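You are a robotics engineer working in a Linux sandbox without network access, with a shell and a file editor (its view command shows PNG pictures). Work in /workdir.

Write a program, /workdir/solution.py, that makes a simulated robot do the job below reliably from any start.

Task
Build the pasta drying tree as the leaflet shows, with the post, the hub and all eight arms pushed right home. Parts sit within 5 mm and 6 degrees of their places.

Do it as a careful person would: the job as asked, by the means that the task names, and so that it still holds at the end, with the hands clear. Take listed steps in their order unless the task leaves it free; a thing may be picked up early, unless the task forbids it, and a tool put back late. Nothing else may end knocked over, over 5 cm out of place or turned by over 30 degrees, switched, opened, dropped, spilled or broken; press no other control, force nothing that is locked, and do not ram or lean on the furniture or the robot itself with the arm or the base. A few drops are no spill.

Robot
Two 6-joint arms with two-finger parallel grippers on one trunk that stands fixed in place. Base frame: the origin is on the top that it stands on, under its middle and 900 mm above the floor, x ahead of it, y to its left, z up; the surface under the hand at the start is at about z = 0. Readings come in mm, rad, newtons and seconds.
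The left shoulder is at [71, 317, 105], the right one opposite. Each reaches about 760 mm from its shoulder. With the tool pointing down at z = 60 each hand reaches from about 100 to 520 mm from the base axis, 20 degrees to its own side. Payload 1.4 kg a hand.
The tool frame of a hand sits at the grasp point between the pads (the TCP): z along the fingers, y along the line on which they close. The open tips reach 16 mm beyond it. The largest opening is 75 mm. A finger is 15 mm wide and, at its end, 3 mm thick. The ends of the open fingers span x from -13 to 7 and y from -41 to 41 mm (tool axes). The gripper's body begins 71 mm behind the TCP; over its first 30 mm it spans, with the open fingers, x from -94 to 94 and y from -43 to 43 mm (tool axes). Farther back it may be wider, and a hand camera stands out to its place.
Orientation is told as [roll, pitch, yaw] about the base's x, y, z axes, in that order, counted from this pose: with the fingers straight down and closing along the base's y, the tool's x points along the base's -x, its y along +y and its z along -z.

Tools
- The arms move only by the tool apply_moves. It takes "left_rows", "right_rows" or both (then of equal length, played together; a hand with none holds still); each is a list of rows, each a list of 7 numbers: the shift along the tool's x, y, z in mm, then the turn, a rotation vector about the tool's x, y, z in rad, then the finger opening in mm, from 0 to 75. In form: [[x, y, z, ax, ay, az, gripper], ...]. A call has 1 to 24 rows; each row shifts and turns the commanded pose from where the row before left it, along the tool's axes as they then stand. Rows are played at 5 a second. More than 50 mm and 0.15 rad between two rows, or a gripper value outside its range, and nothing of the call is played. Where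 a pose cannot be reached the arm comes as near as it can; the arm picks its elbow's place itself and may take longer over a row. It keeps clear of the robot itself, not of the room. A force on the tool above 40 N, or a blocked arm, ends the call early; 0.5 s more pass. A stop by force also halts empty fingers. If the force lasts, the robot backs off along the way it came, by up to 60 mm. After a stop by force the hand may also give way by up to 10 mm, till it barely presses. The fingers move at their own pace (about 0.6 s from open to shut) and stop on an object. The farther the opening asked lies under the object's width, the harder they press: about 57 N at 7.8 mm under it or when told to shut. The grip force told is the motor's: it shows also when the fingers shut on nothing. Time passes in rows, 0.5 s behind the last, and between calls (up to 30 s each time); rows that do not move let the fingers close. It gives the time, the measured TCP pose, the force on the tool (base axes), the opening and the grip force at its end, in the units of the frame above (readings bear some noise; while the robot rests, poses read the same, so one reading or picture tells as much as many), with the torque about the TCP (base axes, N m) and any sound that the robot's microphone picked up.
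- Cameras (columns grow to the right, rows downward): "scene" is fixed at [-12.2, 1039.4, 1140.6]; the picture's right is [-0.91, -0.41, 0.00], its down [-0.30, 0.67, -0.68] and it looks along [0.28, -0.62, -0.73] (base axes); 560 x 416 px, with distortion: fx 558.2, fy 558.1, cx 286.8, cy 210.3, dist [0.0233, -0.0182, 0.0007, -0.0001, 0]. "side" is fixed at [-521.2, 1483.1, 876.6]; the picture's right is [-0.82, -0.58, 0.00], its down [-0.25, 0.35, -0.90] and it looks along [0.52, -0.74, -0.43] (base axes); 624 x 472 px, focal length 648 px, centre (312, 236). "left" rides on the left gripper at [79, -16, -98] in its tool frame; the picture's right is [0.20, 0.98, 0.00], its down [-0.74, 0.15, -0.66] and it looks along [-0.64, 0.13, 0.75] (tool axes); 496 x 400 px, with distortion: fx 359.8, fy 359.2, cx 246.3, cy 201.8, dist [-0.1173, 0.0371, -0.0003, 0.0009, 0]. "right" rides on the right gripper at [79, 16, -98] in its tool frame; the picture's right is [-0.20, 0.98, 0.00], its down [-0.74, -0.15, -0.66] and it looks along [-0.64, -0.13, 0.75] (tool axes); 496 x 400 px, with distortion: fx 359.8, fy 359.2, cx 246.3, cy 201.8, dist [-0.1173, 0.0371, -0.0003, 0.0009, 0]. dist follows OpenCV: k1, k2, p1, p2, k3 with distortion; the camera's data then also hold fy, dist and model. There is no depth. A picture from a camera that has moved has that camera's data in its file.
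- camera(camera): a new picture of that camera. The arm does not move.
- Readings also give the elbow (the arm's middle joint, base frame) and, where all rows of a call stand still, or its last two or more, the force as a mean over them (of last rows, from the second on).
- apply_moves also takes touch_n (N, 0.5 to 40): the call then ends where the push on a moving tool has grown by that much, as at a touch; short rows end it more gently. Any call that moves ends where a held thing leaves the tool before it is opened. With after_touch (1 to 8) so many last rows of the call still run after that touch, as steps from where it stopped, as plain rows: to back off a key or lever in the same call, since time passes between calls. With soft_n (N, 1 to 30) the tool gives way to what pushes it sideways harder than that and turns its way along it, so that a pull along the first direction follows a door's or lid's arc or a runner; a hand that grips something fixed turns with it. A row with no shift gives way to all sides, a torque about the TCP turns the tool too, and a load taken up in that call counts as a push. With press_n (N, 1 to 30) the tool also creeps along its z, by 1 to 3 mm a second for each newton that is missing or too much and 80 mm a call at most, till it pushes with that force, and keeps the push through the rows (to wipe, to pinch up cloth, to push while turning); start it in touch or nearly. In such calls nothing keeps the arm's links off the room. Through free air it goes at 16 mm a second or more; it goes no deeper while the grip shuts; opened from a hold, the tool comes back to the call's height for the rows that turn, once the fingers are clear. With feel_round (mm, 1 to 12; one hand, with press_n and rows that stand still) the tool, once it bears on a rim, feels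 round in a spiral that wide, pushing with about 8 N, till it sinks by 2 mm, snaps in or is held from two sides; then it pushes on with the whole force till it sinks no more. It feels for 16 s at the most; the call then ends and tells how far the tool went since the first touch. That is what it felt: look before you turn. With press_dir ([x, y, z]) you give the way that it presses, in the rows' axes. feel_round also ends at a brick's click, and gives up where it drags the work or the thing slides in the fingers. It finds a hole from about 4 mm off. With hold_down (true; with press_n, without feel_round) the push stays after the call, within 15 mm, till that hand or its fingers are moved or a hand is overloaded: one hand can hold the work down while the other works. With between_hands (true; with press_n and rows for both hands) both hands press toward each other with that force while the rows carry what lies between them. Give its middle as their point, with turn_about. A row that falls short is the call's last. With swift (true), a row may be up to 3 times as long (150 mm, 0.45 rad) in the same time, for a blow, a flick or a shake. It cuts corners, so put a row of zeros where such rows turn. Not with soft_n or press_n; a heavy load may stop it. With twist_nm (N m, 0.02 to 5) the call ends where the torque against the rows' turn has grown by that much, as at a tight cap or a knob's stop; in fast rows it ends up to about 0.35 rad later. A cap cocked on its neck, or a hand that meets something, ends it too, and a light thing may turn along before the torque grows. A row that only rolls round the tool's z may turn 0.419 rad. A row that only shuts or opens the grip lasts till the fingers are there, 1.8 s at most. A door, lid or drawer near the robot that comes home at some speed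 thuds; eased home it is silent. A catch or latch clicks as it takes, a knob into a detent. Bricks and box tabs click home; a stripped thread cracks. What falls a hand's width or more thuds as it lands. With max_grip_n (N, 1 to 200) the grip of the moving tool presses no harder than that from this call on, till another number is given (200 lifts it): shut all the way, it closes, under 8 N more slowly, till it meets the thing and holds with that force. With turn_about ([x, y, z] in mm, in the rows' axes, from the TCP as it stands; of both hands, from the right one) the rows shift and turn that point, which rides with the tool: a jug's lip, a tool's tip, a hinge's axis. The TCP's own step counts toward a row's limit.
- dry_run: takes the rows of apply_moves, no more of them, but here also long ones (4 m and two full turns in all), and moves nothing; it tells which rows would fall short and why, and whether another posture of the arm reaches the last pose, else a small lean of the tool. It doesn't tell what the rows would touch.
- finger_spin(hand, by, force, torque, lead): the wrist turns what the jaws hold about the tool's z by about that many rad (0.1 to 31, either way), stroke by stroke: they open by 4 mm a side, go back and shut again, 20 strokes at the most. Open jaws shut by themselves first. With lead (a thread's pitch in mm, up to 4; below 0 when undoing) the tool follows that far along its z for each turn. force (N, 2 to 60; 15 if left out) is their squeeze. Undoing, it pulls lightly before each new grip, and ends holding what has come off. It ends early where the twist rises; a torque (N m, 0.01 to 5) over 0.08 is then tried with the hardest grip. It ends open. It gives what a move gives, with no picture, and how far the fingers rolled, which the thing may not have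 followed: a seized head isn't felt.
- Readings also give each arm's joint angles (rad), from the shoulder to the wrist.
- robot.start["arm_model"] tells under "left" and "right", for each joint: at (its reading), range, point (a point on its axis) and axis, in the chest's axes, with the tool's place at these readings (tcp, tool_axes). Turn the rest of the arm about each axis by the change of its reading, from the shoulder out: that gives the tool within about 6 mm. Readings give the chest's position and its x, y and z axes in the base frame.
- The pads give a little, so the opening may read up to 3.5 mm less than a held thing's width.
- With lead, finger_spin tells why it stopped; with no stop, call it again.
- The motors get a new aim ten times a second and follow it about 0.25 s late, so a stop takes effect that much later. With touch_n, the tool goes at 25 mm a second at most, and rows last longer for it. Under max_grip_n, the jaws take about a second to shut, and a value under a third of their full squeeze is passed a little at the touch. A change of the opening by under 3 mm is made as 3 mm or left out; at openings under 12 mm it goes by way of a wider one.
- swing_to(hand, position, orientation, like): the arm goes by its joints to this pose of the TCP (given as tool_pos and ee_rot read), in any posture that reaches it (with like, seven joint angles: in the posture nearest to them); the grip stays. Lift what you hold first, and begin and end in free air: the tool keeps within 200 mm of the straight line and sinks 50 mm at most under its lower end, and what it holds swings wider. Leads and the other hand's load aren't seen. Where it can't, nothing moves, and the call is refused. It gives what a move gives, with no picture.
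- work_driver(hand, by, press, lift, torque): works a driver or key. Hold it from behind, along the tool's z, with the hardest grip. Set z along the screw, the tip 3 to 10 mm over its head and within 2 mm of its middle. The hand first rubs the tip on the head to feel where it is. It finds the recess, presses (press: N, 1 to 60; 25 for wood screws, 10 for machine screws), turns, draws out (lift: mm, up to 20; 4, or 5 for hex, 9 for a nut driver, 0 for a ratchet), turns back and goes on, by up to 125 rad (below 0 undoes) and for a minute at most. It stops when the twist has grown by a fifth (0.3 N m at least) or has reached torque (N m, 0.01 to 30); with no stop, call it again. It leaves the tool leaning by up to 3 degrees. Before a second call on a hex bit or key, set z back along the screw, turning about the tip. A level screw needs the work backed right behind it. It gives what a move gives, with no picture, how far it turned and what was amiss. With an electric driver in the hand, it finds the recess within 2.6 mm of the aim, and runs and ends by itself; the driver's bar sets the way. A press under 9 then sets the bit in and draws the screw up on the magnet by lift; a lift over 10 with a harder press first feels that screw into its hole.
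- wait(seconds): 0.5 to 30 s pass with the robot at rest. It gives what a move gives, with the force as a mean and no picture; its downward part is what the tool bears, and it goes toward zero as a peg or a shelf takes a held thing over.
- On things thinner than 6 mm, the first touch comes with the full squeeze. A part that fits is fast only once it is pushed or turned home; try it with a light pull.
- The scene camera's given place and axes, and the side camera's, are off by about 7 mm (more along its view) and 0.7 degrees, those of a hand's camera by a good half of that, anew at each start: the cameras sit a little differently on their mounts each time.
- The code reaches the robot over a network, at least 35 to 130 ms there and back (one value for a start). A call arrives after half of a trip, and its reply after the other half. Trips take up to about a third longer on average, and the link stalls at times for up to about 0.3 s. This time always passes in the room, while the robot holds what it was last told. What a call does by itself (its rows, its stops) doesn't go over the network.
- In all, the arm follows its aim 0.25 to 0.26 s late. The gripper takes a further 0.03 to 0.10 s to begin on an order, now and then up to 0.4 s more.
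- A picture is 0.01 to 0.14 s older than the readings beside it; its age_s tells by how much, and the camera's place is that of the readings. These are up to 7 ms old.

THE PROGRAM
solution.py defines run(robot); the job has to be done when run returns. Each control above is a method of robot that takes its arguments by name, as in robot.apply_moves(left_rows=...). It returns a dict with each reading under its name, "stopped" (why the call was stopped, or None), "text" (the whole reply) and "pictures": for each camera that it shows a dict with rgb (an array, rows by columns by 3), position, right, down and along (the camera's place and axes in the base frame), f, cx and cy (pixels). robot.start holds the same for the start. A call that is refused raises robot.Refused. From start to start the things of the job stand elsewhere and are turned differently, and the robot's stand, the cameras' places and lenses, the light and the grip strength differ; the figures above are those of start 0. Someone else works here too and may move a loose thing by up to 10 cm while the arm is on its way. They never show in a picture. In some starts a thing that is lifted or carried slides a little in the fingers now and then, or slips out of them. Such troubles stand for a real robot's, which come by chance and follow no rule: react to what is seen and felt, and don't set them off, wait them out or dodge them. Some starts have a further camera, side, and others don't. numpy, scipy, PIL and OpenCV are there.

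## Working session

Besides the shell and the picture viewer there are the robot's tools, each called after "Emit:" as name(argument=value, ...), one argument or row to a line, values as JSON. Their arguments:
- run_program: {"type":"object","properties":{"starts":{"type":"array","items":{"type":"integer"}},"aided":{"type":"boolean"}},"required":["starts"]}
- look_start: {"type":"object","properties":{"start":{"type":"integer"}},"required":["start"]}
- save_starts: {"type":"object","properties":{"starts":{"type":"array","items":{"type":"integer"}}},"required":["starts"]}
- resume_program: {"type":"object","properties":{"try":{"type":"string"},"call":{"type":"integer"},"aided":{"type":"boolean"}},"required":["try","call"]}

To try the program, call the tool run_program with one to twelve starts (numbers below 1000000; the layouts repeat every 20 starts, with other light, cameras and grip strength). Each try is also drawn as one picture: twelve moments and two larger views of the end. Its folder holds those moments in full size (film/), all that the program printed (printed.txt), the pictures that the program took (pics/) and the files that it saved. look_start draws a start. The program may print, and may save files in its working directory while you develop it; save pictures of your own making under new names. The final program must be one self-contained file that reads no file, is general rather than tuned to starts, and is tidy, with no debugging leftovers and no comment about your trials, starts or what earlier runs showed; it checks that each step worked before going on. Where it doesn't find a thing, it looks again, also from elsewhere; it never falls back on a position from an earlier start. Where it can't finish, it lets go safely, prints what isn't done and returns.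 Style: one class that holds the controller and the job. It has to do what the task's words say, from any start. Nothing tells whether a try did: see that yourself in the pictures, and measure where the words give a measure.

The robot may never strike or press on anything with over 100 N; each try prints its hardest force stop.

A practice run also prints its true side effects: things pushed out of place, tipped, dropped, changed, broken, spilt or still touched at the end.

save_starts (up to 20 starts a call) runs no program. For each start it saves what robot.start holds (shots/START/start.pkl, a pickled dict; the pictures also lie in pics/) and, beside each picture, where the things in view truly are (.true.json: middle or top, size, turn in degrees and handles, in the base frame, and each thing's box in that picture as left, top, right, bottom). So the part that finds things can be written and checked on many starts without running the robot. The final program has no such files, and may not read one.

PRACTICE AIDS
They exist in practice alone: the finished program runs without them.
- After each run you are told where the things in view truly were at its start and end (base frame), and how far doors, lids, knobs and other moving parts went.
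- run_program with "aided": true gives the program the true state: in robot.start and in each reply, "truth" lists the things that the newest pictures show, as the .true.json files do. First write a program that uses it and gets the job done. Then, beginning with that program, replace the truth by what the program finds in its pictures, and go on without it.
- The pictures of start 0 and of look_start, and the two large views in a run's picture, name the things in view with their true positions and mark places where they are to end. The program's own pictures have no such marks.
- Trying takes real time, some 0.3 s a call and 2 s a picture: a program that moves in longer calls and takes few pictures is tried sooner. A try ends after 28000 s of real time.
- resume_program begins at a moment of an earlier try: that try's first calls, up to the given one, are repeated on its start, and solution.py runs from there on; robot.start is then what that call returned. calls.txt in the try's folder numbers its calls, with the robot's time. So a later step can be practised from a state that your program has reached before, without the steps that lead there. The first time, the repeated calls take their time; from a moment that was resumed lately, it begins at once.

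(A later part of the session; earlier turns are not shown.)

Emit:
run_program(
  starts=[236,237,238,239,240,241,242,243,244,245,246,247],
  aided=false,
)

```text
start 236: the program ran to its end; ended at 1701 s after 1016 calls; force stops 0; side effects: none; picture: runs/053_start236/film.png
truly, at the start (base frame, mm): drying tree post middle [360.0, 120.0, 20.0], turned -90.0 degrees; drying tree hub middle [464.0, 416.0, 38.0], turned 160.0 degrees; drying arm middle [420.0, 494.0, 24.0], turned -90.0 degrees; drying arm middle [420.0, 538.0, 24.0], turned -90.0 degrees; drying arm middle [420.0, 582.0, 24.0], turned -90.0 degrees; drying arm middle [420.0, 626.0, 24.0], turned -90.0 degrees; drying arm middle [420.0, 44.0, 24.0], turned -90.0 degrees; drying arm middle [420.0, 0.0, 24.0], turned -90.0 degrees; drying arm middle [420.0, -44.0, 24.0], turned -90.0 degrees; drying arm middle [420.0, -88.0, 24.0], turned -90.0 degrees; pasta dough piece middle [320.0, -310.0, 8.0], turned 100.0 degrees; bean cup middle [289.0, 849.0, 35.0], turned 120.0 degrees; salad spinner lid middle [658.0, -170.0, 143.0], turned to -0.0 degrees (shut 0.0, open 100.0); spinner basket middle [660.0, -170.0, 57.0], turned to 0.0 degrees (shut 0.0, open 360.0); salad spinner middle [669.0, -170.0, 70.0], turned -90.0 degrees; salad spinner crank middle [707.0, -170.0, 184.0], turned to 0.0 degrees (shut 0.0, open 360.0)
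truly, at the end (base frame, mm): drying tree post middle [385.0, 197.0, 144.0], turned 171.0 degrees; drying tree hub middle [385.0, 197.0, 284.0], turned 171.0 degrees; drying arm middle [468.0, 259.0, 277.0], turned -57.0 degrees; drying arm middle [302.0, 137.0, 277.0], turned -51.0 degrees; drying arm middle [324.0, 281.0, 278.0], turned -151.0 degrees; drying arm middle [401.0, 299.0, 277.0], turned 15.0 degrees; drying arm middle [283.0, 213.0, 277.0], turned -98.0 degrees; drying arm middle [369.0, 96.0, 277.0], turned -6.0 degrees; drying arm middle [487.0, 182.0, 277.0], turned 105.0 degrees; drying arm middle [446.0, 114.0, 277.0], turned 40.0 degrees; pasta dough piece middle [320.0, -310.0, 8.0], turned 100.0 degrees; green pastry board middle [365.0, 270.0, 12.0], turned -90.0 degrees; bean cup middle [289.0, 849.0, 35.0], turned 120.0 degrees; drying tree foot middle [385.0, 197.0, 21.0], turned -99.0 degrees
truly, parts that move: salad spinner lid turns from 0 (shut) to 100 (open) degrees: -0 at the start, -0 to -0 on the way, -0 at the end; spinner basket turns from 0 (shut) to 360 (open) degrees: 0 at the start, 0 to 0 on the way, 0 at the end; salad spinner crank turns from 0 (shut) to 360 (open) degrees: 0 at the start, 0 to 0 on the way, 0 at the end; mill hopper turns from 0 (shut) to 90 (open) degrees: 0 at the start, 0 to 0 on the way, 0 at the end

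start 237: the program ran to its end; ended at 1485 s after 903 calls; force stops 0; side effects: none; picture: runs/053_start237/film.png
truly, at the start (base frame, mm): drying tree post middle [360.0, 70.0, 20.0], turned -90.0 degrees; drying tree hub middle [489.0, 337.0, 38.0], turned 93.0 degrees; drying arm middle [420.0, 444.0, 24.0], turned -90.0 degrees; drying arm middle [420.0, 488.0, 24.0], turned -90.0 degrees; drying arm middle [420.0, 532.0, 24.0], turned -90.0 degrees; drying arm middle [420.0, 576.0, 24.0], turned -90.0 degrees; drying arm middle [420.0, -6.0, 24.0], turned -90.0 degrees; drying arm middle [420.0, -50.0, 24.0], turned -90.0 degrees; drying arm middle [420.0, -94.0, 24.0], turned -90.0 degrees; drying arm middle [420.0, -138.0, 24.0], turned -90.0 degrees; pasta dough piece middle [320.0, -360.0, 8.0], turned 100.0 degrees; bean cup middle [289.0, 799.0, 35.0], turned 120.0 degrees; salad spinner lid middle [658.0, -220.0, 143.0], turned to -0.0 degrees (shut 0.0, open 100.0); spinner basket middle [660.0, -220.0, 57.0], turned to 0.0 degrees (shut 0.0, open 360.0); salad spinner middle [669.0, -220.0, 70.0], turned -90.0 degrees; salad spinner crank middle [707.0, -220.0, 184.0], turned to 0.0 degrees (shut 0.0, open 360.0)
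truly, at the end (base frame, mm): drying tree post middle [388.0, 193.0, 144.0], turned -100.0 degrees; drying tree hub middle [388.0, 193.0, 284.0], turned 80.0 degrees; drying arm middle [328.0, 276.0, 277.0], turned -152.0 degrees; drying arm middle [287.0, 211.0, 277.0], turned -97.0 degrees; drying arm middle [406.0, 294.0, 277.0], turned 14.0 degrees; drying arm middle [473.0, 251.0, 278.0], turned -58.0 degrees; drying arm middle [370.0, 91.0, 277.0], turned -6.0 degrees; drying arm middle [489.0, 174.0, 277.0], turned -124.0 degrees; drying arm middle [304.0, 133.0, 277.0], turned -62.0 degrees; drying arm middle [447.0, 108.0, 277.0], turned 38.0 degrees; pasta dough piece middle [320.0, -360.0, 8.0], turned 100.0 degrees; bean cup middle [289.0, 799.0, 35.0], turned 120.0 degrees; green pastry board middle [365.0, 220.0, 12.0], turned -90.0 degrees
truly, parts that move: salad spinner lid turns from 0 (shut) to 100 (open) degrees: -0 at the start, -0 to -0 on the way, -0 at the end; spinner basket turns from 0 (shut) to 360 (open) degrees: 0 at the start, 0 to 0 on the way, 0 at the end; salad spinner crank turns from 0 (shut) to 360 (open) degrees: 0 at the start, 0 to 0 on the way, 0 at the end

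start 238: the program ran to its end; ended at 2012 s after 1194 calls; force stops 0; side effects: none; picture: runs/053_start238/film.png
truly, at the start (base frame, mm): drying tree post middle [360.0, 120.0, 20.0], turned -90.0 degrees; drying tree hub middle [482.0, 429.0, 38.0], turned -12.0 degrees; drying arm middle [420.0, 494.0, 24.0], turned -90.0 degrees; drying arm middle [420.0, 538.0, 24.0], turned -90.0 degrees; drying arm middle [420.0, 582.0, 24.0], turned -90.0 degrees; drying arm middle [420.0, 626.0, 24.0], turned -90.0 degrees; drying arm middle [420.0, 44.0, 24.0], turned -90.0 degrees; drying arm middle [420.0, 0.0, 24.0], turned -90.0 degrees; drying arm middle [420.0, -44.0, 24.0], turned -90.0 degrees; drying arm middle [420.0, -88.0, 24.0], turned -90.0 degrees; pasta dough piece middle [320.0, -310.0, 8.0], turned 100.0 degrees; salad spinner lid middle [658.0, -170.0, 143.0], turned to -0.0 degrees (shut 0.0, open 100.0); spinner basket middle [660.0, -170.0, 57.0], turned to 0.0 degrees (shut 0.0, open 360.0); salad spinner middle [669.0, -170.0, 70.0], turned -90.0 degrees; salad spinner crank middle [707.0, -170.0, 184.0], turned to 0.0 degrees (shut 0.0, open 360.0); drying tree foot middle [325.0, 270.0, 21.0], turned -90.0 degrees
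truly, at the end (base frame, mm): drying tree post middle [376.0, 208.0, 144.0], turned -99.0 degrees; drying tree hub middle [376.0, 208.0, 284.0], turned -9.0 degrees; drying arm middle [436.0, 124.0, 277.0], turned -137.0 degrees; drying arm middle [392.0, 309.0, 277.0], turned 15.0 degrees; drying arm middle [459.0, 269.0, 277.0], turned -57.0 degrees; drying arm middle [316.0, 292.0, 278.0], turned -152.0 degrees; drying arm middle [274.0, 223.0, 277.0], turned -98.0 degrees; drying arm middle [360.0, 106.0, 277.0], turned -6.0 degrees; drying arm middle [478.0, 192.0, 277.0], turned 105.0 degrees; drying arm middle [294.0, 145.0, 277.0], turned -60.0 degrees; pasta dough piece middle [320.0, -310.0, 8.0], turned 100.0 degrees; green pastry board middle [365.0, 270.0, 12.0], turned -90.0 degrees; bean cup middle [289.0, 849.0, 35.0], turned 120.0 degrees
truly, parts that move: salad spinner lid turns from 0 (shut) to 100 (open) degrees: -0 at the start, -0 to -0 on the way, -0 at the end; spinner basket turns from 0 (shut) to 360 (open) degrees: 0 at the start, 0 to 0 on the way, 0 at the end; salad spinner crank turns from 0 (shut) to 360 (open) degrees: 0 at the start, 0 to 0 on the way, 0 at the end; mill hopper turns from 0 (shut) to 90 (open) degrees: 0 at the start, 0 to 0 on the way, 0 at the end

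start 239: the program ran to its end; ended at 1646 s after 1043 calls; force stops 0; side effects: none; picture: runs/053_start239/film.png
truly, at the start (base frame, mm): drying tree post middle [360.0, 70.0, 20.0], turned -90.0 degrees; drying tree hub middle [416.0, 371.0, 38.0], turned -34.0 degrees; drying arm middle [420.0, 444.0, 24.0], turned -90.0 degrees; drying arm middle [420.0, 488.0, 24.0], turned -90.0 degrees; drying arm middle [420.0, 532.0, 24.0], turned -90.0 degrees; drying arm middle [420.0, 576.0, 24.0], turned -90.0 degrees; drying arm middle [420.0, -6.0, 24.0], turned -90.0 degrees; drying arm middle [420.0, -50.0, 24.0], turned -90.0 degrees; drying arm middle [420.0, -94.0, 24.0], turned -90.0 degrees; drying arm middle [420.0, -138.0, 24.0], turned -90.0 degrees; pasta dough piece middle [320.0, -360.0, 8.0], turned 100.0 degrees; bean cup middle [289.0, 799.0, 35.0], turned 120.0 degrees; salad spinner lid middle [658.0, -220.0, 143.0], turned to -0.0 degrees (shut 0.0, open 100.0); spinner basket middle [660.0, -220.0, 57.0], turned to 0.0 degrees (shut 0.0, open 360.0); salad spinner middle [669.0, -220.0, 70.0], turned -90.0 degrees; salad spinner crank middle [707.0, -220.0, 184.0], turned to 0.0 degrees (shut 0.0, open 360.0)
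truly, at the end (base frame, mm): drying tree post middle [383.0, 181.0, 144.0], turned -101.0 degrees; drying tree hub middle [383.0, 181.0, 284.0], turned -102.0 degrees; drying arm middle [469.0, 239.0, 277.0], turned -59.0 degrees; drying arm middle [404.0, 282.0, 277.0], turned 12.0 degrees; drying arm middle [282.0, 202.0, 277.0], turned -95.0 degrees; drying arm middle [326.0, 267.0, 277.0], turned -154.0 degrees; drying arm middle [363.0, 80.0, 277.0], turned -8.0 degrees; drying arm middle [484.0, 161.0, 277.0], turned -128.0 degrees; drying arm middle [297.0, 124.0, 277.0], turned -64.0 degrees; drying arm middle [441.0, 96.0, 277.0], turned 37.0 degrees; pasta dough piece middle [320.0, -360.0, 8.0], turned 100.0 degrees; bean cup middle [289.0, 799.0, 35.0], turned 120.0 degrees; green pastry board middle [365.0, 219.0, 12.0], turned -90.0 degrees
truly, parts that move: salad spinner lid turns from 0 (shut) to 100 (open) degrees: -0 at the start, -0 to -0 on the way, -0 at the end; spinner basket turns from 0 (shut) to 360 (open) degrees: 0 at the start, 0 to 0 on the way, 0 at the end; salad spinner crank turns from 0 (shut) to 360 (open) degrees: 0 at the start, 0 to 0 on the way, 0 at the end

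start 240: the program ran to its end; ended at 1433 s after 913 calls; force stops 0; side effects: none; picture: runs/053_start240/film.png
truly, at the start (base frame, mm): drying tree post middle [360.0, 70.0, 20.0], turned -90.0 degrees; drying tree hub middle [440.0, 365.0, 38.0], turned -90.0 degrees; drying arm middle [420.0, 444.0, 24.0], turned -90.0 degrees; drying arm middle [420.0, 488.0, 24.0], turned -90.0 degrees; drying arm middle [420.0, 532.0, 24.0], turned -90.0 degrees; drying arm middle [420.0, 576.0, 24.0], turned -90.0 degrees; drying arm middle [420.0, -6.0, 24.0], turned -90.0 degrees; drying arm middle [420.0, -50.0, 24.0], turned -90.0 degrees; drying arm middle [420.0, -94.0, 24.0], turned -90.0 degrees; drying arm middle [420.0, -138.0, 24.0], turned -90.0 degrees; pasta dough piece middle [320.0, -360.0, 8.0], turned 100.0 degrees; salad spinner lid middle [658.0, -220.0, 143.0], turned to -0.0 degrees (shut 0.0, open 100.0); spinner basket middle [660.0, -220.0, 57.0], turned to 0.0 degrees (shut 0.0, open 360.0); salad spinner middle [669.0, -220.0, 70.0], turned -90.0 degrees; bean cup middle [289.0, 799.0, 35.0], turned 120.0 degrees; salad spinner crank middle [707.0, -220.0, 184.0], turned to 0.0 degrees (shut 0.0, open 360.0)
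truly, at the end (base frame, mm): drying tree post middle [373.0, 190.0, 144.0], turned 172.0 degrees; drying tree hub middle [373.0, 190.0, 284.0], turned -98.0 degrees; drying arm middle [455.0, 253.0, 277.0], turned -56.0 degrees; drying arm middle [271.0, 205.0, 277.0], turned -91.0 degrees; drying arm middle [388.0, 292.0, 277.0], turned 16.0 degrees; drying arm middle [312.0, 273.0, 278.0], turned -150.0 degrees; drying arm middle [359.0, 88.0, 277.0], turned -4.0 degrees; drying arm middle [476.0, 176.0, 277.0], turned 106.0 degrees; drying arm middle [291.0, 128.0, 277.0], turned -60.0 degrees; drying arm middle [435.0, 108.0, 277.0], turned 40.0 degrees; pasta dough piece middle [320.0, -360.0, 8.0], turned 100.0 degrees; bean cup middle [289.0, 799.0, 35.0], turned 120.0 degrees
truly, parts that move: salad spinner lid turns from 0 (shut) to 100 (open) degrees: -0 at the start, -0 to -0 on the way, -0 at the end; spinner basket turns from 0 (shut) to 360 (open) degrees: 0 at the start, 0 to 0 on the way, 0 at the end; salad spinner crank turns from 0 (shut) to 360 (open) degrees: 0 at the start, 0 to 0 on the way, 0 at the end

start 241: the program ran to its end; ended at 1884 s after 1079 calls; force stops 0; side effects: none; picture: runs/053_start241/film.png
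truly, at the start (base frame, mm): drying tree post middle [360.0, 20.0, 20.0], turned -90.0 degrees; drying tree hub middle [485.0, 276.0, 38.0], turned 10.0 degrees; drying arm middle [420.0, 394.0, 24.0], turned -90.0 degrees; drying arm middle [420.0, 438.0, 24.0], turned -90.0 degrees; drying arm middle [420.0, 482.0, 24.0], turned -90.0 degrees; drying arm middle [420.0, 526.0, 24.0], turned -90.0 degrees; drying arm middle [420.0, -56.0, 24.0], turned -90.0 degrees; drying arm middle [420.0, -100.0, 24.0], turned -90.0 degrees; drying arm middle [420.0, -144.0, 24.0], turned -90.0 degrees; drying arm middle [420.0, -188.0, 24.0], turned -90.0 degrees; green pastry board middle [365.0, 170.0, 12.0], turned -90.0 degrees; drying tree foot middle [325.0, 170.0, 21.0], turned -90.0 degrees; pasta dough piece middle [320.0, -410.0, 8.0], turned 100.0 degrees; drying tree leaflet middle [640.0, 250.0, 133.0], turned -90.0 degrees; salad spinner lid middle [658.0, -270.0, 143.0], turned to -0.0 degrees (shut 0.0, open 100.0); spinner basket middle [660.0, -270.0, 57.0], turned to 0.0 degrees (shut 0.0, open 360.0)
truly, at the end (base frame, mm): drying tree post middle [360.0, 175.0, 144.0], turned 0.0 degrees; drying tree hub middle [361.0, 175.0, 284.0], turned 1.0 degrees; drying arm middle [258.0, 172.0, 277.0], turned -85.0 degrees; drying arm middle [359.0, 278.0, 277.0], turned 25.0 degrees; drying arm middle [288.0, 248.0, 277.0], turned -142.0 degrees; drying arm middle [434.0, 248.0, 278.0], turned -48.0 degrees; drying arm middle [433.0, 102.0, 277.0], turned -128.0 degrees; drying arm middle [464.0, 175.0, 277.0], turned -113.0 degrees; drying arm middle [288.0, 101.0, 277.0], turned -52.0 degrees; drying arm middle [361.0, 72.0, 277.0], turned 24.0 degrees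; pasta dough piece middle [320.0, -410.0, 8.0], turned 100.0 degrees; bean cup middle [289.0, 749.0, 35.0], turned 120.0 degrees
truly, parts that move: salad spinner lid turns from 0 (shut) to 100 (open) degrees: -0 at the start, -0 to -0 on the way, -0 at the end; spinner basket turns from 0 (shut) to 360 (open) degrees: 0 at the start, 0 to 0 on the way, 0 at the end; salad spinner crank turns from 0 (shut) to 360 (open) degrees: 0 at the start, 0 to 0 on the way, 0 at the end
Setback: the right arm cannot go that way.
Setback: the right arm cannot go that way.
Setback: the right arm cannot go that way.
Setback: the right arm cannot go that way.

start 242: the program ran to its end; ended at 1478 s after 914 calls; force stops 0; side effects: none; picture: runs/053_start242/film.png
truly, at the start (base frame, mm): drying tree post middle [360.0, 70.0, 20.0], turned -90.0 degrees; drying tree hub middle [440.0, 365.0, 38.0], turned -90.0 degrees; drying arm middle [420.0, 444.0, 24.0], turned -90.0 degrees; drying arm middle [420.0, 488.0, 24.0], turned -90.0 degrees; drying arm middle [420.0, 532.0, 24.0], turned -90.0 degrees; drying arm middle [420.0, 576.0, 24.0], turned -90.0 degrees; drying arm middle [420.0, -6.0, 24.0], turned -90.0 degrees; drying arm middle [420.0, -50.0, 24.0], turned -90.0 degrees; drying arm middle [420.0, -94.0, 24.0], turned -90.0 degrees; drying arm middle [420.0, -138.0, 24.0], turned -90.0 degrees; pasta dough piece middle [320.0, -360.0, 8.0], turned 100.0 degrees; salad spinner lid middle [658.0, -220.0, 143.0], turned to -0.0 degrees (shut 0.0, open 100.0); spinner basket middle [660.0, -220.0, 57.0], turned to 0.0 degrees (shut 0.0, open 360.0); salad spinner middle [669.0, -220.0, 70.0], turned -90.0 degrees; bean cup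 middle [289.0, 799.0, 35.0], turned 120.0 degrees; salad spinner crank middle [707.0, -220.0, 184.0], turned to 0.0 degrees (shut 0.0, open 360.0)
truly, at the end (base frame, mm): drying tree post middle [363.0, 192.0, 144.0], turned 81.0 degrees; drying tree hub middle [363.0, 193.0, 284.0], turned -99.0 degrees; drying arm middle [379.0, 294.0, 277.0], turned 15.0 degrees; drying arm middle [302.0, 276.0, 277.0], turned -151.0 degrees; drying arm middle [261.0, 208.0, 277.0], turned -95.0 degrees; drying arm middle [446.0, 254.0, 278.0], turned -57.0 degrees; drying arm middle [347.0, 91.0, 277.0], turned -5.0 degrees; drying arm middle [465.0, 177.0, 277.0], turned 105.0 degrees; drying arm middle [279.0, 132.0, 278.0], turned -62.0 degrees; drying arm middle [424.0, 110.0, 277.0], turned 40.0 degrees; pasta dough piece middle [320.0, -360.0, 8.0], turned 100.0 degrees; bean cup middle [289.0, 799.0, 35.0], turned 120.0 degrees
truly, parts that move: salad spinner lid turns from 0 (shut) to 100 (open) degrees: -0 at the start, -0 to -0 on the way, -0 at the end; spinner basket turns from 0 (shut) to 360 (open) degrees: 0 at the start, 0 to 0 on the way, 0 at the end; salad spinner crank turns from 0 (shut) to 360 (open) degrees: 0 at the start, 0 to 0 on the way, 0 at the end

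start 243: the program ran to its end; ended at 1629 s after 969 calls; force stops 0; side effects: none; picture: runs/053_start243/film.png
truly, at the start (base frame, mm): drying tree post middle [360.0, 120.0, 20.0], turned -90.0 degrees; drying tree hub middle [387.0, 424.0, 38.0], turned -157.0 degrees; drying arm middle [420.0, 494.0, 24.0], turned -90.0 degrees; drying arm middle [420.0, 538.0, 24.0], turned -90.0 degrees; drying arm middle [420.0, 582.0, 24.0], turned -90.0 degrees; drying arm middle [420.0, 626.0, 24.0], turned -90.0 degrees; drying arm middle [420.0, 44.0, 24.0], turned -90.0 degrees; drying arm middle [420.0, 0.0, 24.0], turned -90.0 degrees; drying arm middle [420.0, -44.0, 24.0], turned -90.0 degrees; drying arm middle [420.0, -88.0, 24.0], turned -90.0 degrees; pasta dough piece middle [320.0, -310.0, 8.0], turned 100.0 degrees; salad spinner lid middle [658.0, -170.0, 143.0], turned to -0.0 degrees (shut 0.0, open 100.0); spinner basket middle [660.0, -170.0, 57.0], turned to 0.0 degrees (shut 0.0, open 360.0); salad spinner middle [669.0, -170.0, 70.0], turned -90.0 degrees; salad spinner crank middle [707.0, -170.0, 184.0], turned to 0.0 degrees (shut 0.0, open 360.0); bean cup middle [289.0, 849.0, 35.0], turned 120.0 degrees
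truly, at the end (base frame, mm): drying tree post middle [379.0, 187.0, 144.0], turned 171.0 degrees; drying tree hub middle [379.0, 187.0, 284.0], turned 172.0 degrees; drying arm middle [296.0, 126.0, 277.0], turned -50.0 degrees; drying arm middle [317.0, 270.0, 277.0], turned -150.0 degrees; drying arm middle [463.0, 250.0, 277.0], turned -56.0 degrees; drying arm middle [277.0, 203.0, 277.0], turned -98.0 degrees; drying arm middle [395.0, 289.0, 277.0], turned 15.0 degrees; drying arm middle [363.0, 85.0, 278.0], turned -5.0 degrees; drying arm middle [481.0, 172.0, 277.0], turned -122.0 degrees; drying arm middle [440.0, 104.0, 277.0], turned 40.0 degrees; pasta dough piece middle [320.0, -310.0, 8.0], turned 100.0 degrees; green pastry board middle [365.0, 270.0, 12.0], turned -90.0 degrees; bean cup middle [289.0, 849.0, 35.0], turned 120.0 degrees
truly, parts that move: salad spinner lid turns from 0 (shut) to 100 (open) degrees: -0 at the start, -0 to -0 on the way, -0 at the end; spinner basket turns from 0 (shut) to 360 (open) degrees: 0 at the start, 0 to 0 on the way, 0 at the end; salad spinner crank turns from 0 (shut) to 360 (open) degrees: 0 at the start, 0 to 0 on the way, 0 at the end; mill hopper turns from 0 (shut) to 90 (open) degrees: 0 at the start, 0 to 0 on the way, 0 at the end

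start 244: the program ran to its end; ended at 1539 s after 994 calls; force stops 0; side effects: none; picture: runs/053_start244/film.png
truly, at the start (base frame, mm): drying tree post middle [360.0, 70.0, 20.0], turned -90.0 degrees; drying tree hub middle [468.0, 355.0, 38.0], turned 105.0 degrees; drying arm middle [420.0, 444.0, 24.0], turned -90.0 degrees; drying arm middle [420.0, 488.0, 24.0], turned -90.0 degrees; drying arm middle [420.0, 532.0, 24.0], turned -90.0 degrees; drying arm middle [420.0, 576.0, 24.0], turned -90.0 degrees; drying arm middle [420.0, -6.0, 24.0], turned -90.0 degrees; drying arm middle [420.0, -50.0, 24.0], turned -90.0 degrees; drying arm middle [420.0, -94.0, 24.0], turned -90.0 degrees; drying arm middle [420.0, -138.0, 24.0], turned -90.0 degrees; pasta dough piece middle [320.0, -360.0, 8.0], turned 100.0 degrees; bean cup middle [289.0, 799.0, 35.0], turned 120.0 degrees; salad spinner lid middle [658.0, -220.0, 143.0], turned to -0.0 degrees (shut 0.0, open 100.0); spinner basket middle [660.0, -220.0, 57.0], turned to 0.0 degrees (shut 0.0, open 360.0); salad spinner middle [669.0, -220.0, 70.0], turned -90.0 degrees; salad spinner crank middle [707.0, -220.0, 184.0], turned to 0.0 degrees (shut 0.0, open 360.0)
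truly, at the end (base frame, mm): drying tree post middle [384.0, 192.0, 144.0], turned -99.0 degrees; drying tree hub middle [384.0, 192.0, 284.0], turned 171.0 degrees; drying arm middle [467.0, 253.0, 277.0], turned -57.0 degrees; drying arm middle [323.0, 275.0, 277.0], turned -151.0 degrees; drying arm middle [282.0, 209.0, 277.0], turned -96.0 degrees; drying arm middle [400.0, 293.0, 277.0], turned 15.0 degrees; drying arm middle [368.0, 90.0, 277.0], turned -6.0 degrees; drying arm middle [486.0, 175.0, 277.0], turned -123.0 degrees; drying arm middle [301.0, 130.0, 277.0], turned -61.0 degrees; drying arm middle [446.0, 108.0, 277.0], turned 40.0 degrees; pasta dough piece middle [320.0, -360.0, 8.0], turned 100.0 degrees; bean cup middle [289.0, 799.0, 35.0], turned 120.0 degrees; green pastry board middle [365.0, 220.0, 12.0], turned -90.0 degrees; drying tree foot middle [384.0, 192.0, 21.0], turned -99.0 degrees
truly, parts that move: salad spinner lid turns from 0 (shut) to 100 (open) degrees: -0 at the start, -0 to -0 on the way, -0 at the end; spinner basket turns from 0 (shut) to 360 (open) degrees: 0 at the start, 0 to 0 on the way, 0 at the end; salad spinner crank turns from 0 (shut) to 360 (open) degrees: 0 at the start, 0 to 0 on the way, 0 at the end
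Setback: the move was stopped: stopped in row 7 (left hand): the held thing left the tool; the commanded pose is now the measured one.

start 245: the program ran to its end; ended at 1723 s after 1070 calls; force stops 0; side effects: none; picture: runs/053_start245/film.png
truly, at the start (base frame, mm): drying tree post middle [360.0, 70.0, 20.0], turned -90.0 degrees; drying tree hub middle [473.0, 323.0, 38.0], turned 41.0 degrees; drying arm middle [420.0, 444.0, 24.0], turned -90.0 degrees; drying arm middle [420.0, 488.0, 24.0], turned -90.0 degrees; drying arm middle [420.0, 532.0, 24.0], turned -90.0 degrees; drying arm middle [420.0, 576.0, 24.0], turned -90.0 degrees; drying arm middle [420.0, -6.0, 24.0], turned -90.0 degrees; drying arm middle [420.0, -50.0, 24.0], turned -90.0 degrees; drying arm middle [420.0, -94.0, 24.0], turned -90.0 degrees; drying arm middle [420.0, -138.0, 24.0], turned -90.0 degrees; pasta dough piece middle [320.0, -360.0, 8.0], turned 100.0 degrees; bean cup middle [289.0, 799.0, 35.0], turned 120.0 degrees; salad spinner lid middle [658.0, -220.0, 143.0], turned to -0.0 degrees (shut 0.0, open 100.0); spinner basket middle [660.0, -220.0, 57.0], turned to 0.0 degrees (shut 0.0, open 360.0); salad spinner middle [669.0, -220.0, 70.0], turned -90.0 degrees; salad spinner crank middle [707.0, -220.0, 184.0], turned to 0.0 degrees (shut 0.0, open 360.0)
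truly, at the end (base frame, mm): drying tree post middle [385.0, 194.0, 144.0], turned -98.0 degrees; drying tree hub middle [385.0, 194.0, 284.0], turned 81.0 degrees; drying arm middle [468.0, 255.0, 277.0], turned -57.0 degrees; drying arm middle [400.0, 296.0, 277.0], turned 15.0 degrees; drying arm middle [323.0, 277.0, 277.0], turned -150.0 degrees; drying arm middle [283.0, 209.0, 277.0], turned -98.0 degrees; drying arm middle [369.0, 92.0, 277.0], turned -6.0 degrees; drying arm middle [487.0, 179.0, 277.0], turned 105.0 degrees; drying arm middle [446.0, 111.0, 277.0], turned 40.0 degrees; drying arm middle [303.0, 132.0, 277.0], turned -60.0 degrees; pasta dough piece middle [320.0, -360.0, 8.0], turned 100.0 degrees; bean cup middle [289.0, 799.0, 35.0], turned 120.0 degrees; green pastry board middle [365.0, 220.0, 12.0], turned -90.0 degrees; drying tree foot middle [385.0, 194.0, 21.0], turned -99.0 degrees
truly, parts that move: salad spinner lid turns from 0 (shut) to 100 (open) degrees: -0 at the start, -0 to -0 on the way, -0 at the end; spinner basket turns from 0 (shut) to 360 (open) degrees: 0 at the start, 0 to 0 on the way, 0 at the end; salad spinner crank turns from 0 (shut) to 360 (open) degrees: 0 at the start, 0 to 0 on the way, 0 at the end; middle bench drawer slides from 0 (shut) to 330 (open) mm: 0 at the start, 0 to 0 on the way, 0 at the end
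Setback: the move was stopped: stopped in row 4 (left hand): the held thing left the tool; the commanded pose is now the measured one.

start 246: the program ran to its end; ended at 1679 s after 984 calls; force stops 0; side effects: none; picture: runs/053_start246/film.png
truly, at the start (base frame, mm): drying tree post middle [360.0, 20.0, 20.0], turned -90.0 degrees; drying tree hub middle [440.0, 315.0, 38.0], turned -90.0 degrees; drying arm middle [420.0, 394.0, 24.0], turned -90.0 degrees; drying arm middle [420.0, 438.0, 24.0], turned -90.0 degrees; drying arm middle [420.0, 482.0, 24.0], turned -90.0 degrees; drying arm middle [420.0, 526.0, 24.0], turned -90.0 degrees; drying arm middle [420.0, -56.0, 24.0], turned -90.0 degrees; drying arm middle [420.0, -100.0, 24.0], turned -90.0 degrees; drying arm middle [420.0, -144.0, 24.0], turned -90.0 degrees; drying arm middle [420.0, -188.0, 24.0], turned -90.0 degrees; green pastry board middle [365.0, 170.0, 12.0], turned -90.0 degrees; drying tree foot middle [325.0, 170.0, 21.0], turned -90.0 degrees; pasta dough piece middle [320.0, -410.0, 8.0], turned 100.0 degrees; drying tree leaflet middle [640.0, 250.0, 133.0], turned -90.0 degrees; salad spinner lid middle [658.0, -270.0, 143.0], turned to -0.0 degrees (shut 0.0, open 100.0); spinner basket middle [660.0, -270.0, 57.0], turned to 0.0 degrees (shut 0.0, open 360.0)
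truly, at the end (base frame, mm): drying tree post middle [362.0, 150.0, 144.0], turned -9.0 degrees; drying tree hub middle [362.0, 151.0, 284.0], turned -99.0 degrees; drying arm middle [301.0, 234.0, 277.0], turned -151.0 degrees; drying arm middle [260.0, 167.0, 277.0], turned -95.0 degrees; drying arm middle [378.0, 253.0, 277.0], turned 14.0 degrees; drying arm middle [446.0, 211.0, 278.0], turned -57.0 degrees; drying arm middle [346.0, 49.0, 277.0], turned -6.0 degrees; drying arm middle [464.0, 135.0, 277.0], turned 105.0 degrees; drying arm middle [422.0, 67.0, 277.0], turned 39.0 degrees; drying arm middle [278.0, 90.0, 277.0], turned -58.0 degrees; pasta dough piece middle [320.0, -410.0, 8.0], turned 100.0 degrees; bean cup middle [289.0, 749.0, 35.0], turned 120.0 degrees
truly, parts that move: salad spinner lid turns from 0 (shut) to 100 (open) degrees: -0 at the start, -0 to -0 on the way, -0 at the end; spinner basket turns from 0 (shut) to 360 (open) degrees: 0 at the start, 0 to 0 on the way, 0 at the end; salad spinner crank turns from 0 (shut) to 360 (open) degrees: 0 at the start, 0 to 0 on the way, 0 at the end

start 247: the program ran to its end; ended at 1799 s after 1090 calls; force stops 0; side effects: none; picture: runs/053_start247/film.png
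truly, at the start (base frame, mm): drying tree post middle [360.0, 70.0, 20.0], turned -90.0 degrees; drying tree hub middle [474.0, 349.0, 38.0], turned -21.0 degrees; drying arm middle [420.0, 444.0, 24.0], turned -90.0 degrees; drying arm middle [420.0, 488.0, 24.0], turned -90.0 degrees; drying arm middle [420.0, 532.0, 24.0], turned -90.0 degrees; drying arm middle [420.0, 576.0, 24.0], turned -90.0 degrees; drying arm middle [420.0, -6.0, 24.0], turned -90.0 degrees; drying arm middle [420.0, -50.0, 24.0], turned -90.0 degrees; drying arm middle [420.0, -94.0, 24.0], turned -90.0 degrees; drying arm middle [420.0, -138.0, 24.0], turned -90.0 degrees; pasta dough piece middle [320.0, -360.0, 8.0], turned 100.0 degrees; salad spinner lid middle [658.0, -220.0, 143.0], turned to -0.0 degrees (shut 0.0, open 100.0); spinner basket middle [660.0, -220.0, 57.0], turned to 0.0 degrees (shut 0.0, open 360.0); salad spinner middle [669.0, -220.0, 70.0], turned -90.0 degrees; bean cup middle [289.0, 799.0, 35.0], turned 120.0 degrees; salad spinner crank middle [707.0, -220.0, 184.0], turned to 0.0 degrees (shut 0.0, open 360.0)
truly, at the end (base frame, mm): drying tree post middle [377.0, 196.0, 144.0], turned 171.0 degrees; drying tree hub middle [377.0, 195.0, 284.0], turned -9.0 degrees; drying arm middle [460.0, 256.0, 277.0], turned -57.0 degrees; drying arm middle [316.0, 279.0, 277.0], turned -151.0 degrees; drying arm middle [394.0, 297.0, 277.0], turned 14.0 degrees; drying arm middle [275.0, 211.0, 277.0], turned -96.0 degrees; drying arm middle [361.0, 94.0, 277.0], turned -5.0 degrees; drying arm middle [479.0, 180.0, 277.0], turned -122.0 degrees; drying arm middle [294.0, 134.0, 277.0], turned -61.0 degrees; drying arm middle [438.0, 112.0, 277.0], turned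 40.0 degrees; bean cup middle [289.0, 799.0, 35.0], turned 120.0 degrees; drying tree foot middle [377.0, 196.0, 21.0], turned -99.0 degrees; green pastry board middle [365.0, 220.0, 12.0], turned -90.0 degrees
truly, parts that move: salad spinner lid turns from 0 (shut) to 100 (open) degrees: -0 at the start, -0 to -0 on the way, -0 at the end; spinner basket turns from 0 (shut) to 360 (open) degrees: 0 at the start, 0 to 0 on the way, 0 at the end; salad spinner crank turns from 0 (shut) to 360 (open) degrees: 0 at the start, 0 to 0 on the way, 0 at the end
Setback: there is no clear way for the left arm.
Setback: there is no clear way for the left arm.
Setback: there is no clear way for the left arm.
```

```bash
cd /workdir/tmp && cat > m053.py <<'EOF'
import numpy as np, meas as M
def meas(n,h,y,R):
    M.meas(n,h,y,R)
    d=np.array(R,float)-h; r=np.hypot(d[:,0],d[:,1]); az=(np.degrees(np.arctan2(d[:,1],d[:,0]))-y+22.5)%45-22.5
    off=np.sqrt((r-102.39)**2+(np.radians(az)*r)**2+(d[:,2]+2.83)**2); print('      exact %.2f  angle %.1f'%(off.max(),np.degrees(off.max()/75)))
meas(236,[385,197,284],171,[[468,259,277],[302,137,277],[324,281,278],[401,299,277],[283,213,277],[369,96,277],[487,182,277],[446,114,277]])
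meas(237,[388,193,284],80,[[328,276,277],[287,211,277],[406,294,277],[473,251,278],[370,91,277],[489,174,277],[304,133,277],[447,108,277]])
meas(238,[376,208,284],-9,[[436,124,277],[392,309,277],[459,269,277],[316,292,278],[274,223,277],[360,106,277],[478,192,277],[294,145,277]])
meas(239,[383,181,284],-102,[[469,239,277],[404,282,277],[282,202,277],[326,267,277],[363,80,277],[484,161,277],[297,124,277],[441,96,277]])
meas(240,[373,190,284],-98,[[455,253,277],[271,205,277],[388,292,277],[312,273,278],[359,88,277],[476,176,277],[291,128,277],[435,108,277]])
meas(241,[361,175,284],1,[[258,172,277],[359,278,277],[288,248,277],[434,248,278],[433,102,277],[464,175,277],[288,101,277],[361,72,277]])
meas(242,[363,193,284],-99,[[379,294,277],[302,276,277],[261,208,277],[446,254,278],[347,91,277],[465,177,277],[279,132,278],[424,110,277]])
meas(243,[379,187,284],172,[[296,126,277],[317,270,277],[463,250,277],[277,203,277],[395,289,277],[363,85,278],[481,172,277],[440,104,277]])
meas(244,[384,192,284],171,[[467,253,277],[323,275,277],[282,209,277],[400,293,277],[368,90,277],[486,175,277],[301,130,277],[446,108,277]])
meas(245,[385,194,284],81,[[468,255,277],[400,296,277],[323,277,277],[283,209,277],[369,92,277],[487,179,277],[446,111,277],[303,132,277]])
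meas(246,[362,151,284],-99,[[301,234,277],[260,167,277],[378,253,277],[446,211,278],[346,49,277],[464,135,277],[422,67,277],[278,90,277]])
meas(247,[377,195,284],-9,[[460,256,277],[316,279,277],[394,297,277],[275,211,277],[361,94,277],[479,180,277],[294,134,277],[438,112,277]])
EOF
python m053.py; ls ../runs/053_start241; cat ../runs/053_start241/printed.txt; cat ../runs/053_start247/printed.txt
```

```text
236 r 102.3-103.8 side +1.4 -0.2 -0.0 +0.2 +0.2 -0.0 +1.1 +0.6 | worst middle 4.6
      exact 4.55  angle 3.5
237 r 102.4-103.6 side +1.5 -0.2 -0.2 -1.2 -0.0 -1.2 +1.0 -0.4 | worst middle 4.4
      exact 4.45  angle 3.4
238 r 102.3-103.4 side -0.8 -0.0 +0.6 -0.8 +1.1 +0.2 +0.2 +2.8 | worst middle 5.1
      exact 5.11  angle 3.9
239 r 102.9-103.7 side +1.8 +0.5 +0.5 +1.0 +1.4 +1.4 +1.0 +2.3 | worst middle 4.8
      exact 4.81  angle 3.7
240 r 102.8-103.9 side +1.0 -0.7 -0.7 -1.2 +0.3 +0.5 +0.2 +0.2 | worst middle 4.5
      exact 4.48  angle 3.4
241 r 102.5-103.9 side +1.2 +0.2 -1.8 -1.8 -2.5 -1.8 -1.1 -1.8 | worst middle 4.9
      exact 4.86  angle 3.7
242 r 102.3-103.8 side -0.0 +0.6 +1.1 +0.6 +0.2 +0.2 -0.0 +0.6 | worst middle 4.4
      exact 4.38  angle 3.3
243 r 103.0-105.0 side -1.2 -0.4 -0.2 -1.6 -1.6 -1.6 -0.7 -1.2 | worst middle 4.9
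      exact 4.93  angle 3.8
244 r 102.3-104.4 side +0.6 +0.6 -0.8 -0.0 +0.2 -0.8 +1.4 +0.8 | worst middle 4.7
      exact 4.70  angle 3.6
245 r 102.8-103.6 side +0.6 +1.1 +1.4 +1.1 +0.2 +1.1 +0.6 +2.0 | worst middle 4.6
      exact 4.63  angle 3.5
246 r 103.0-103.8 side +0.6 +0.2 +0.2 -0.8 +0.2 +0.2 -0.8 -0.0 | worst middle 4.4
      exact 4.41  angle 3.4
247 r 102.3-103.8 side +0.6 -0.0 -0.8 +0.2 -0.0 +1.1 +0.6 +0.6 | worst middle 4.4
      exact 4.41  angle 3.4
calls.txt
film
film.png
pics
printed.txt
solution.py
Setback: the right arm cannot go that way.
Setback: the right arm cannot go that way.
Setback: the right arm cannot go that way.
Setback: the right arm cannot go that way.
Setback: there is no clear way for the left arm.
Setback: there is no clear way for the left arm.
Setback: there is no clear way for the left arm.
```

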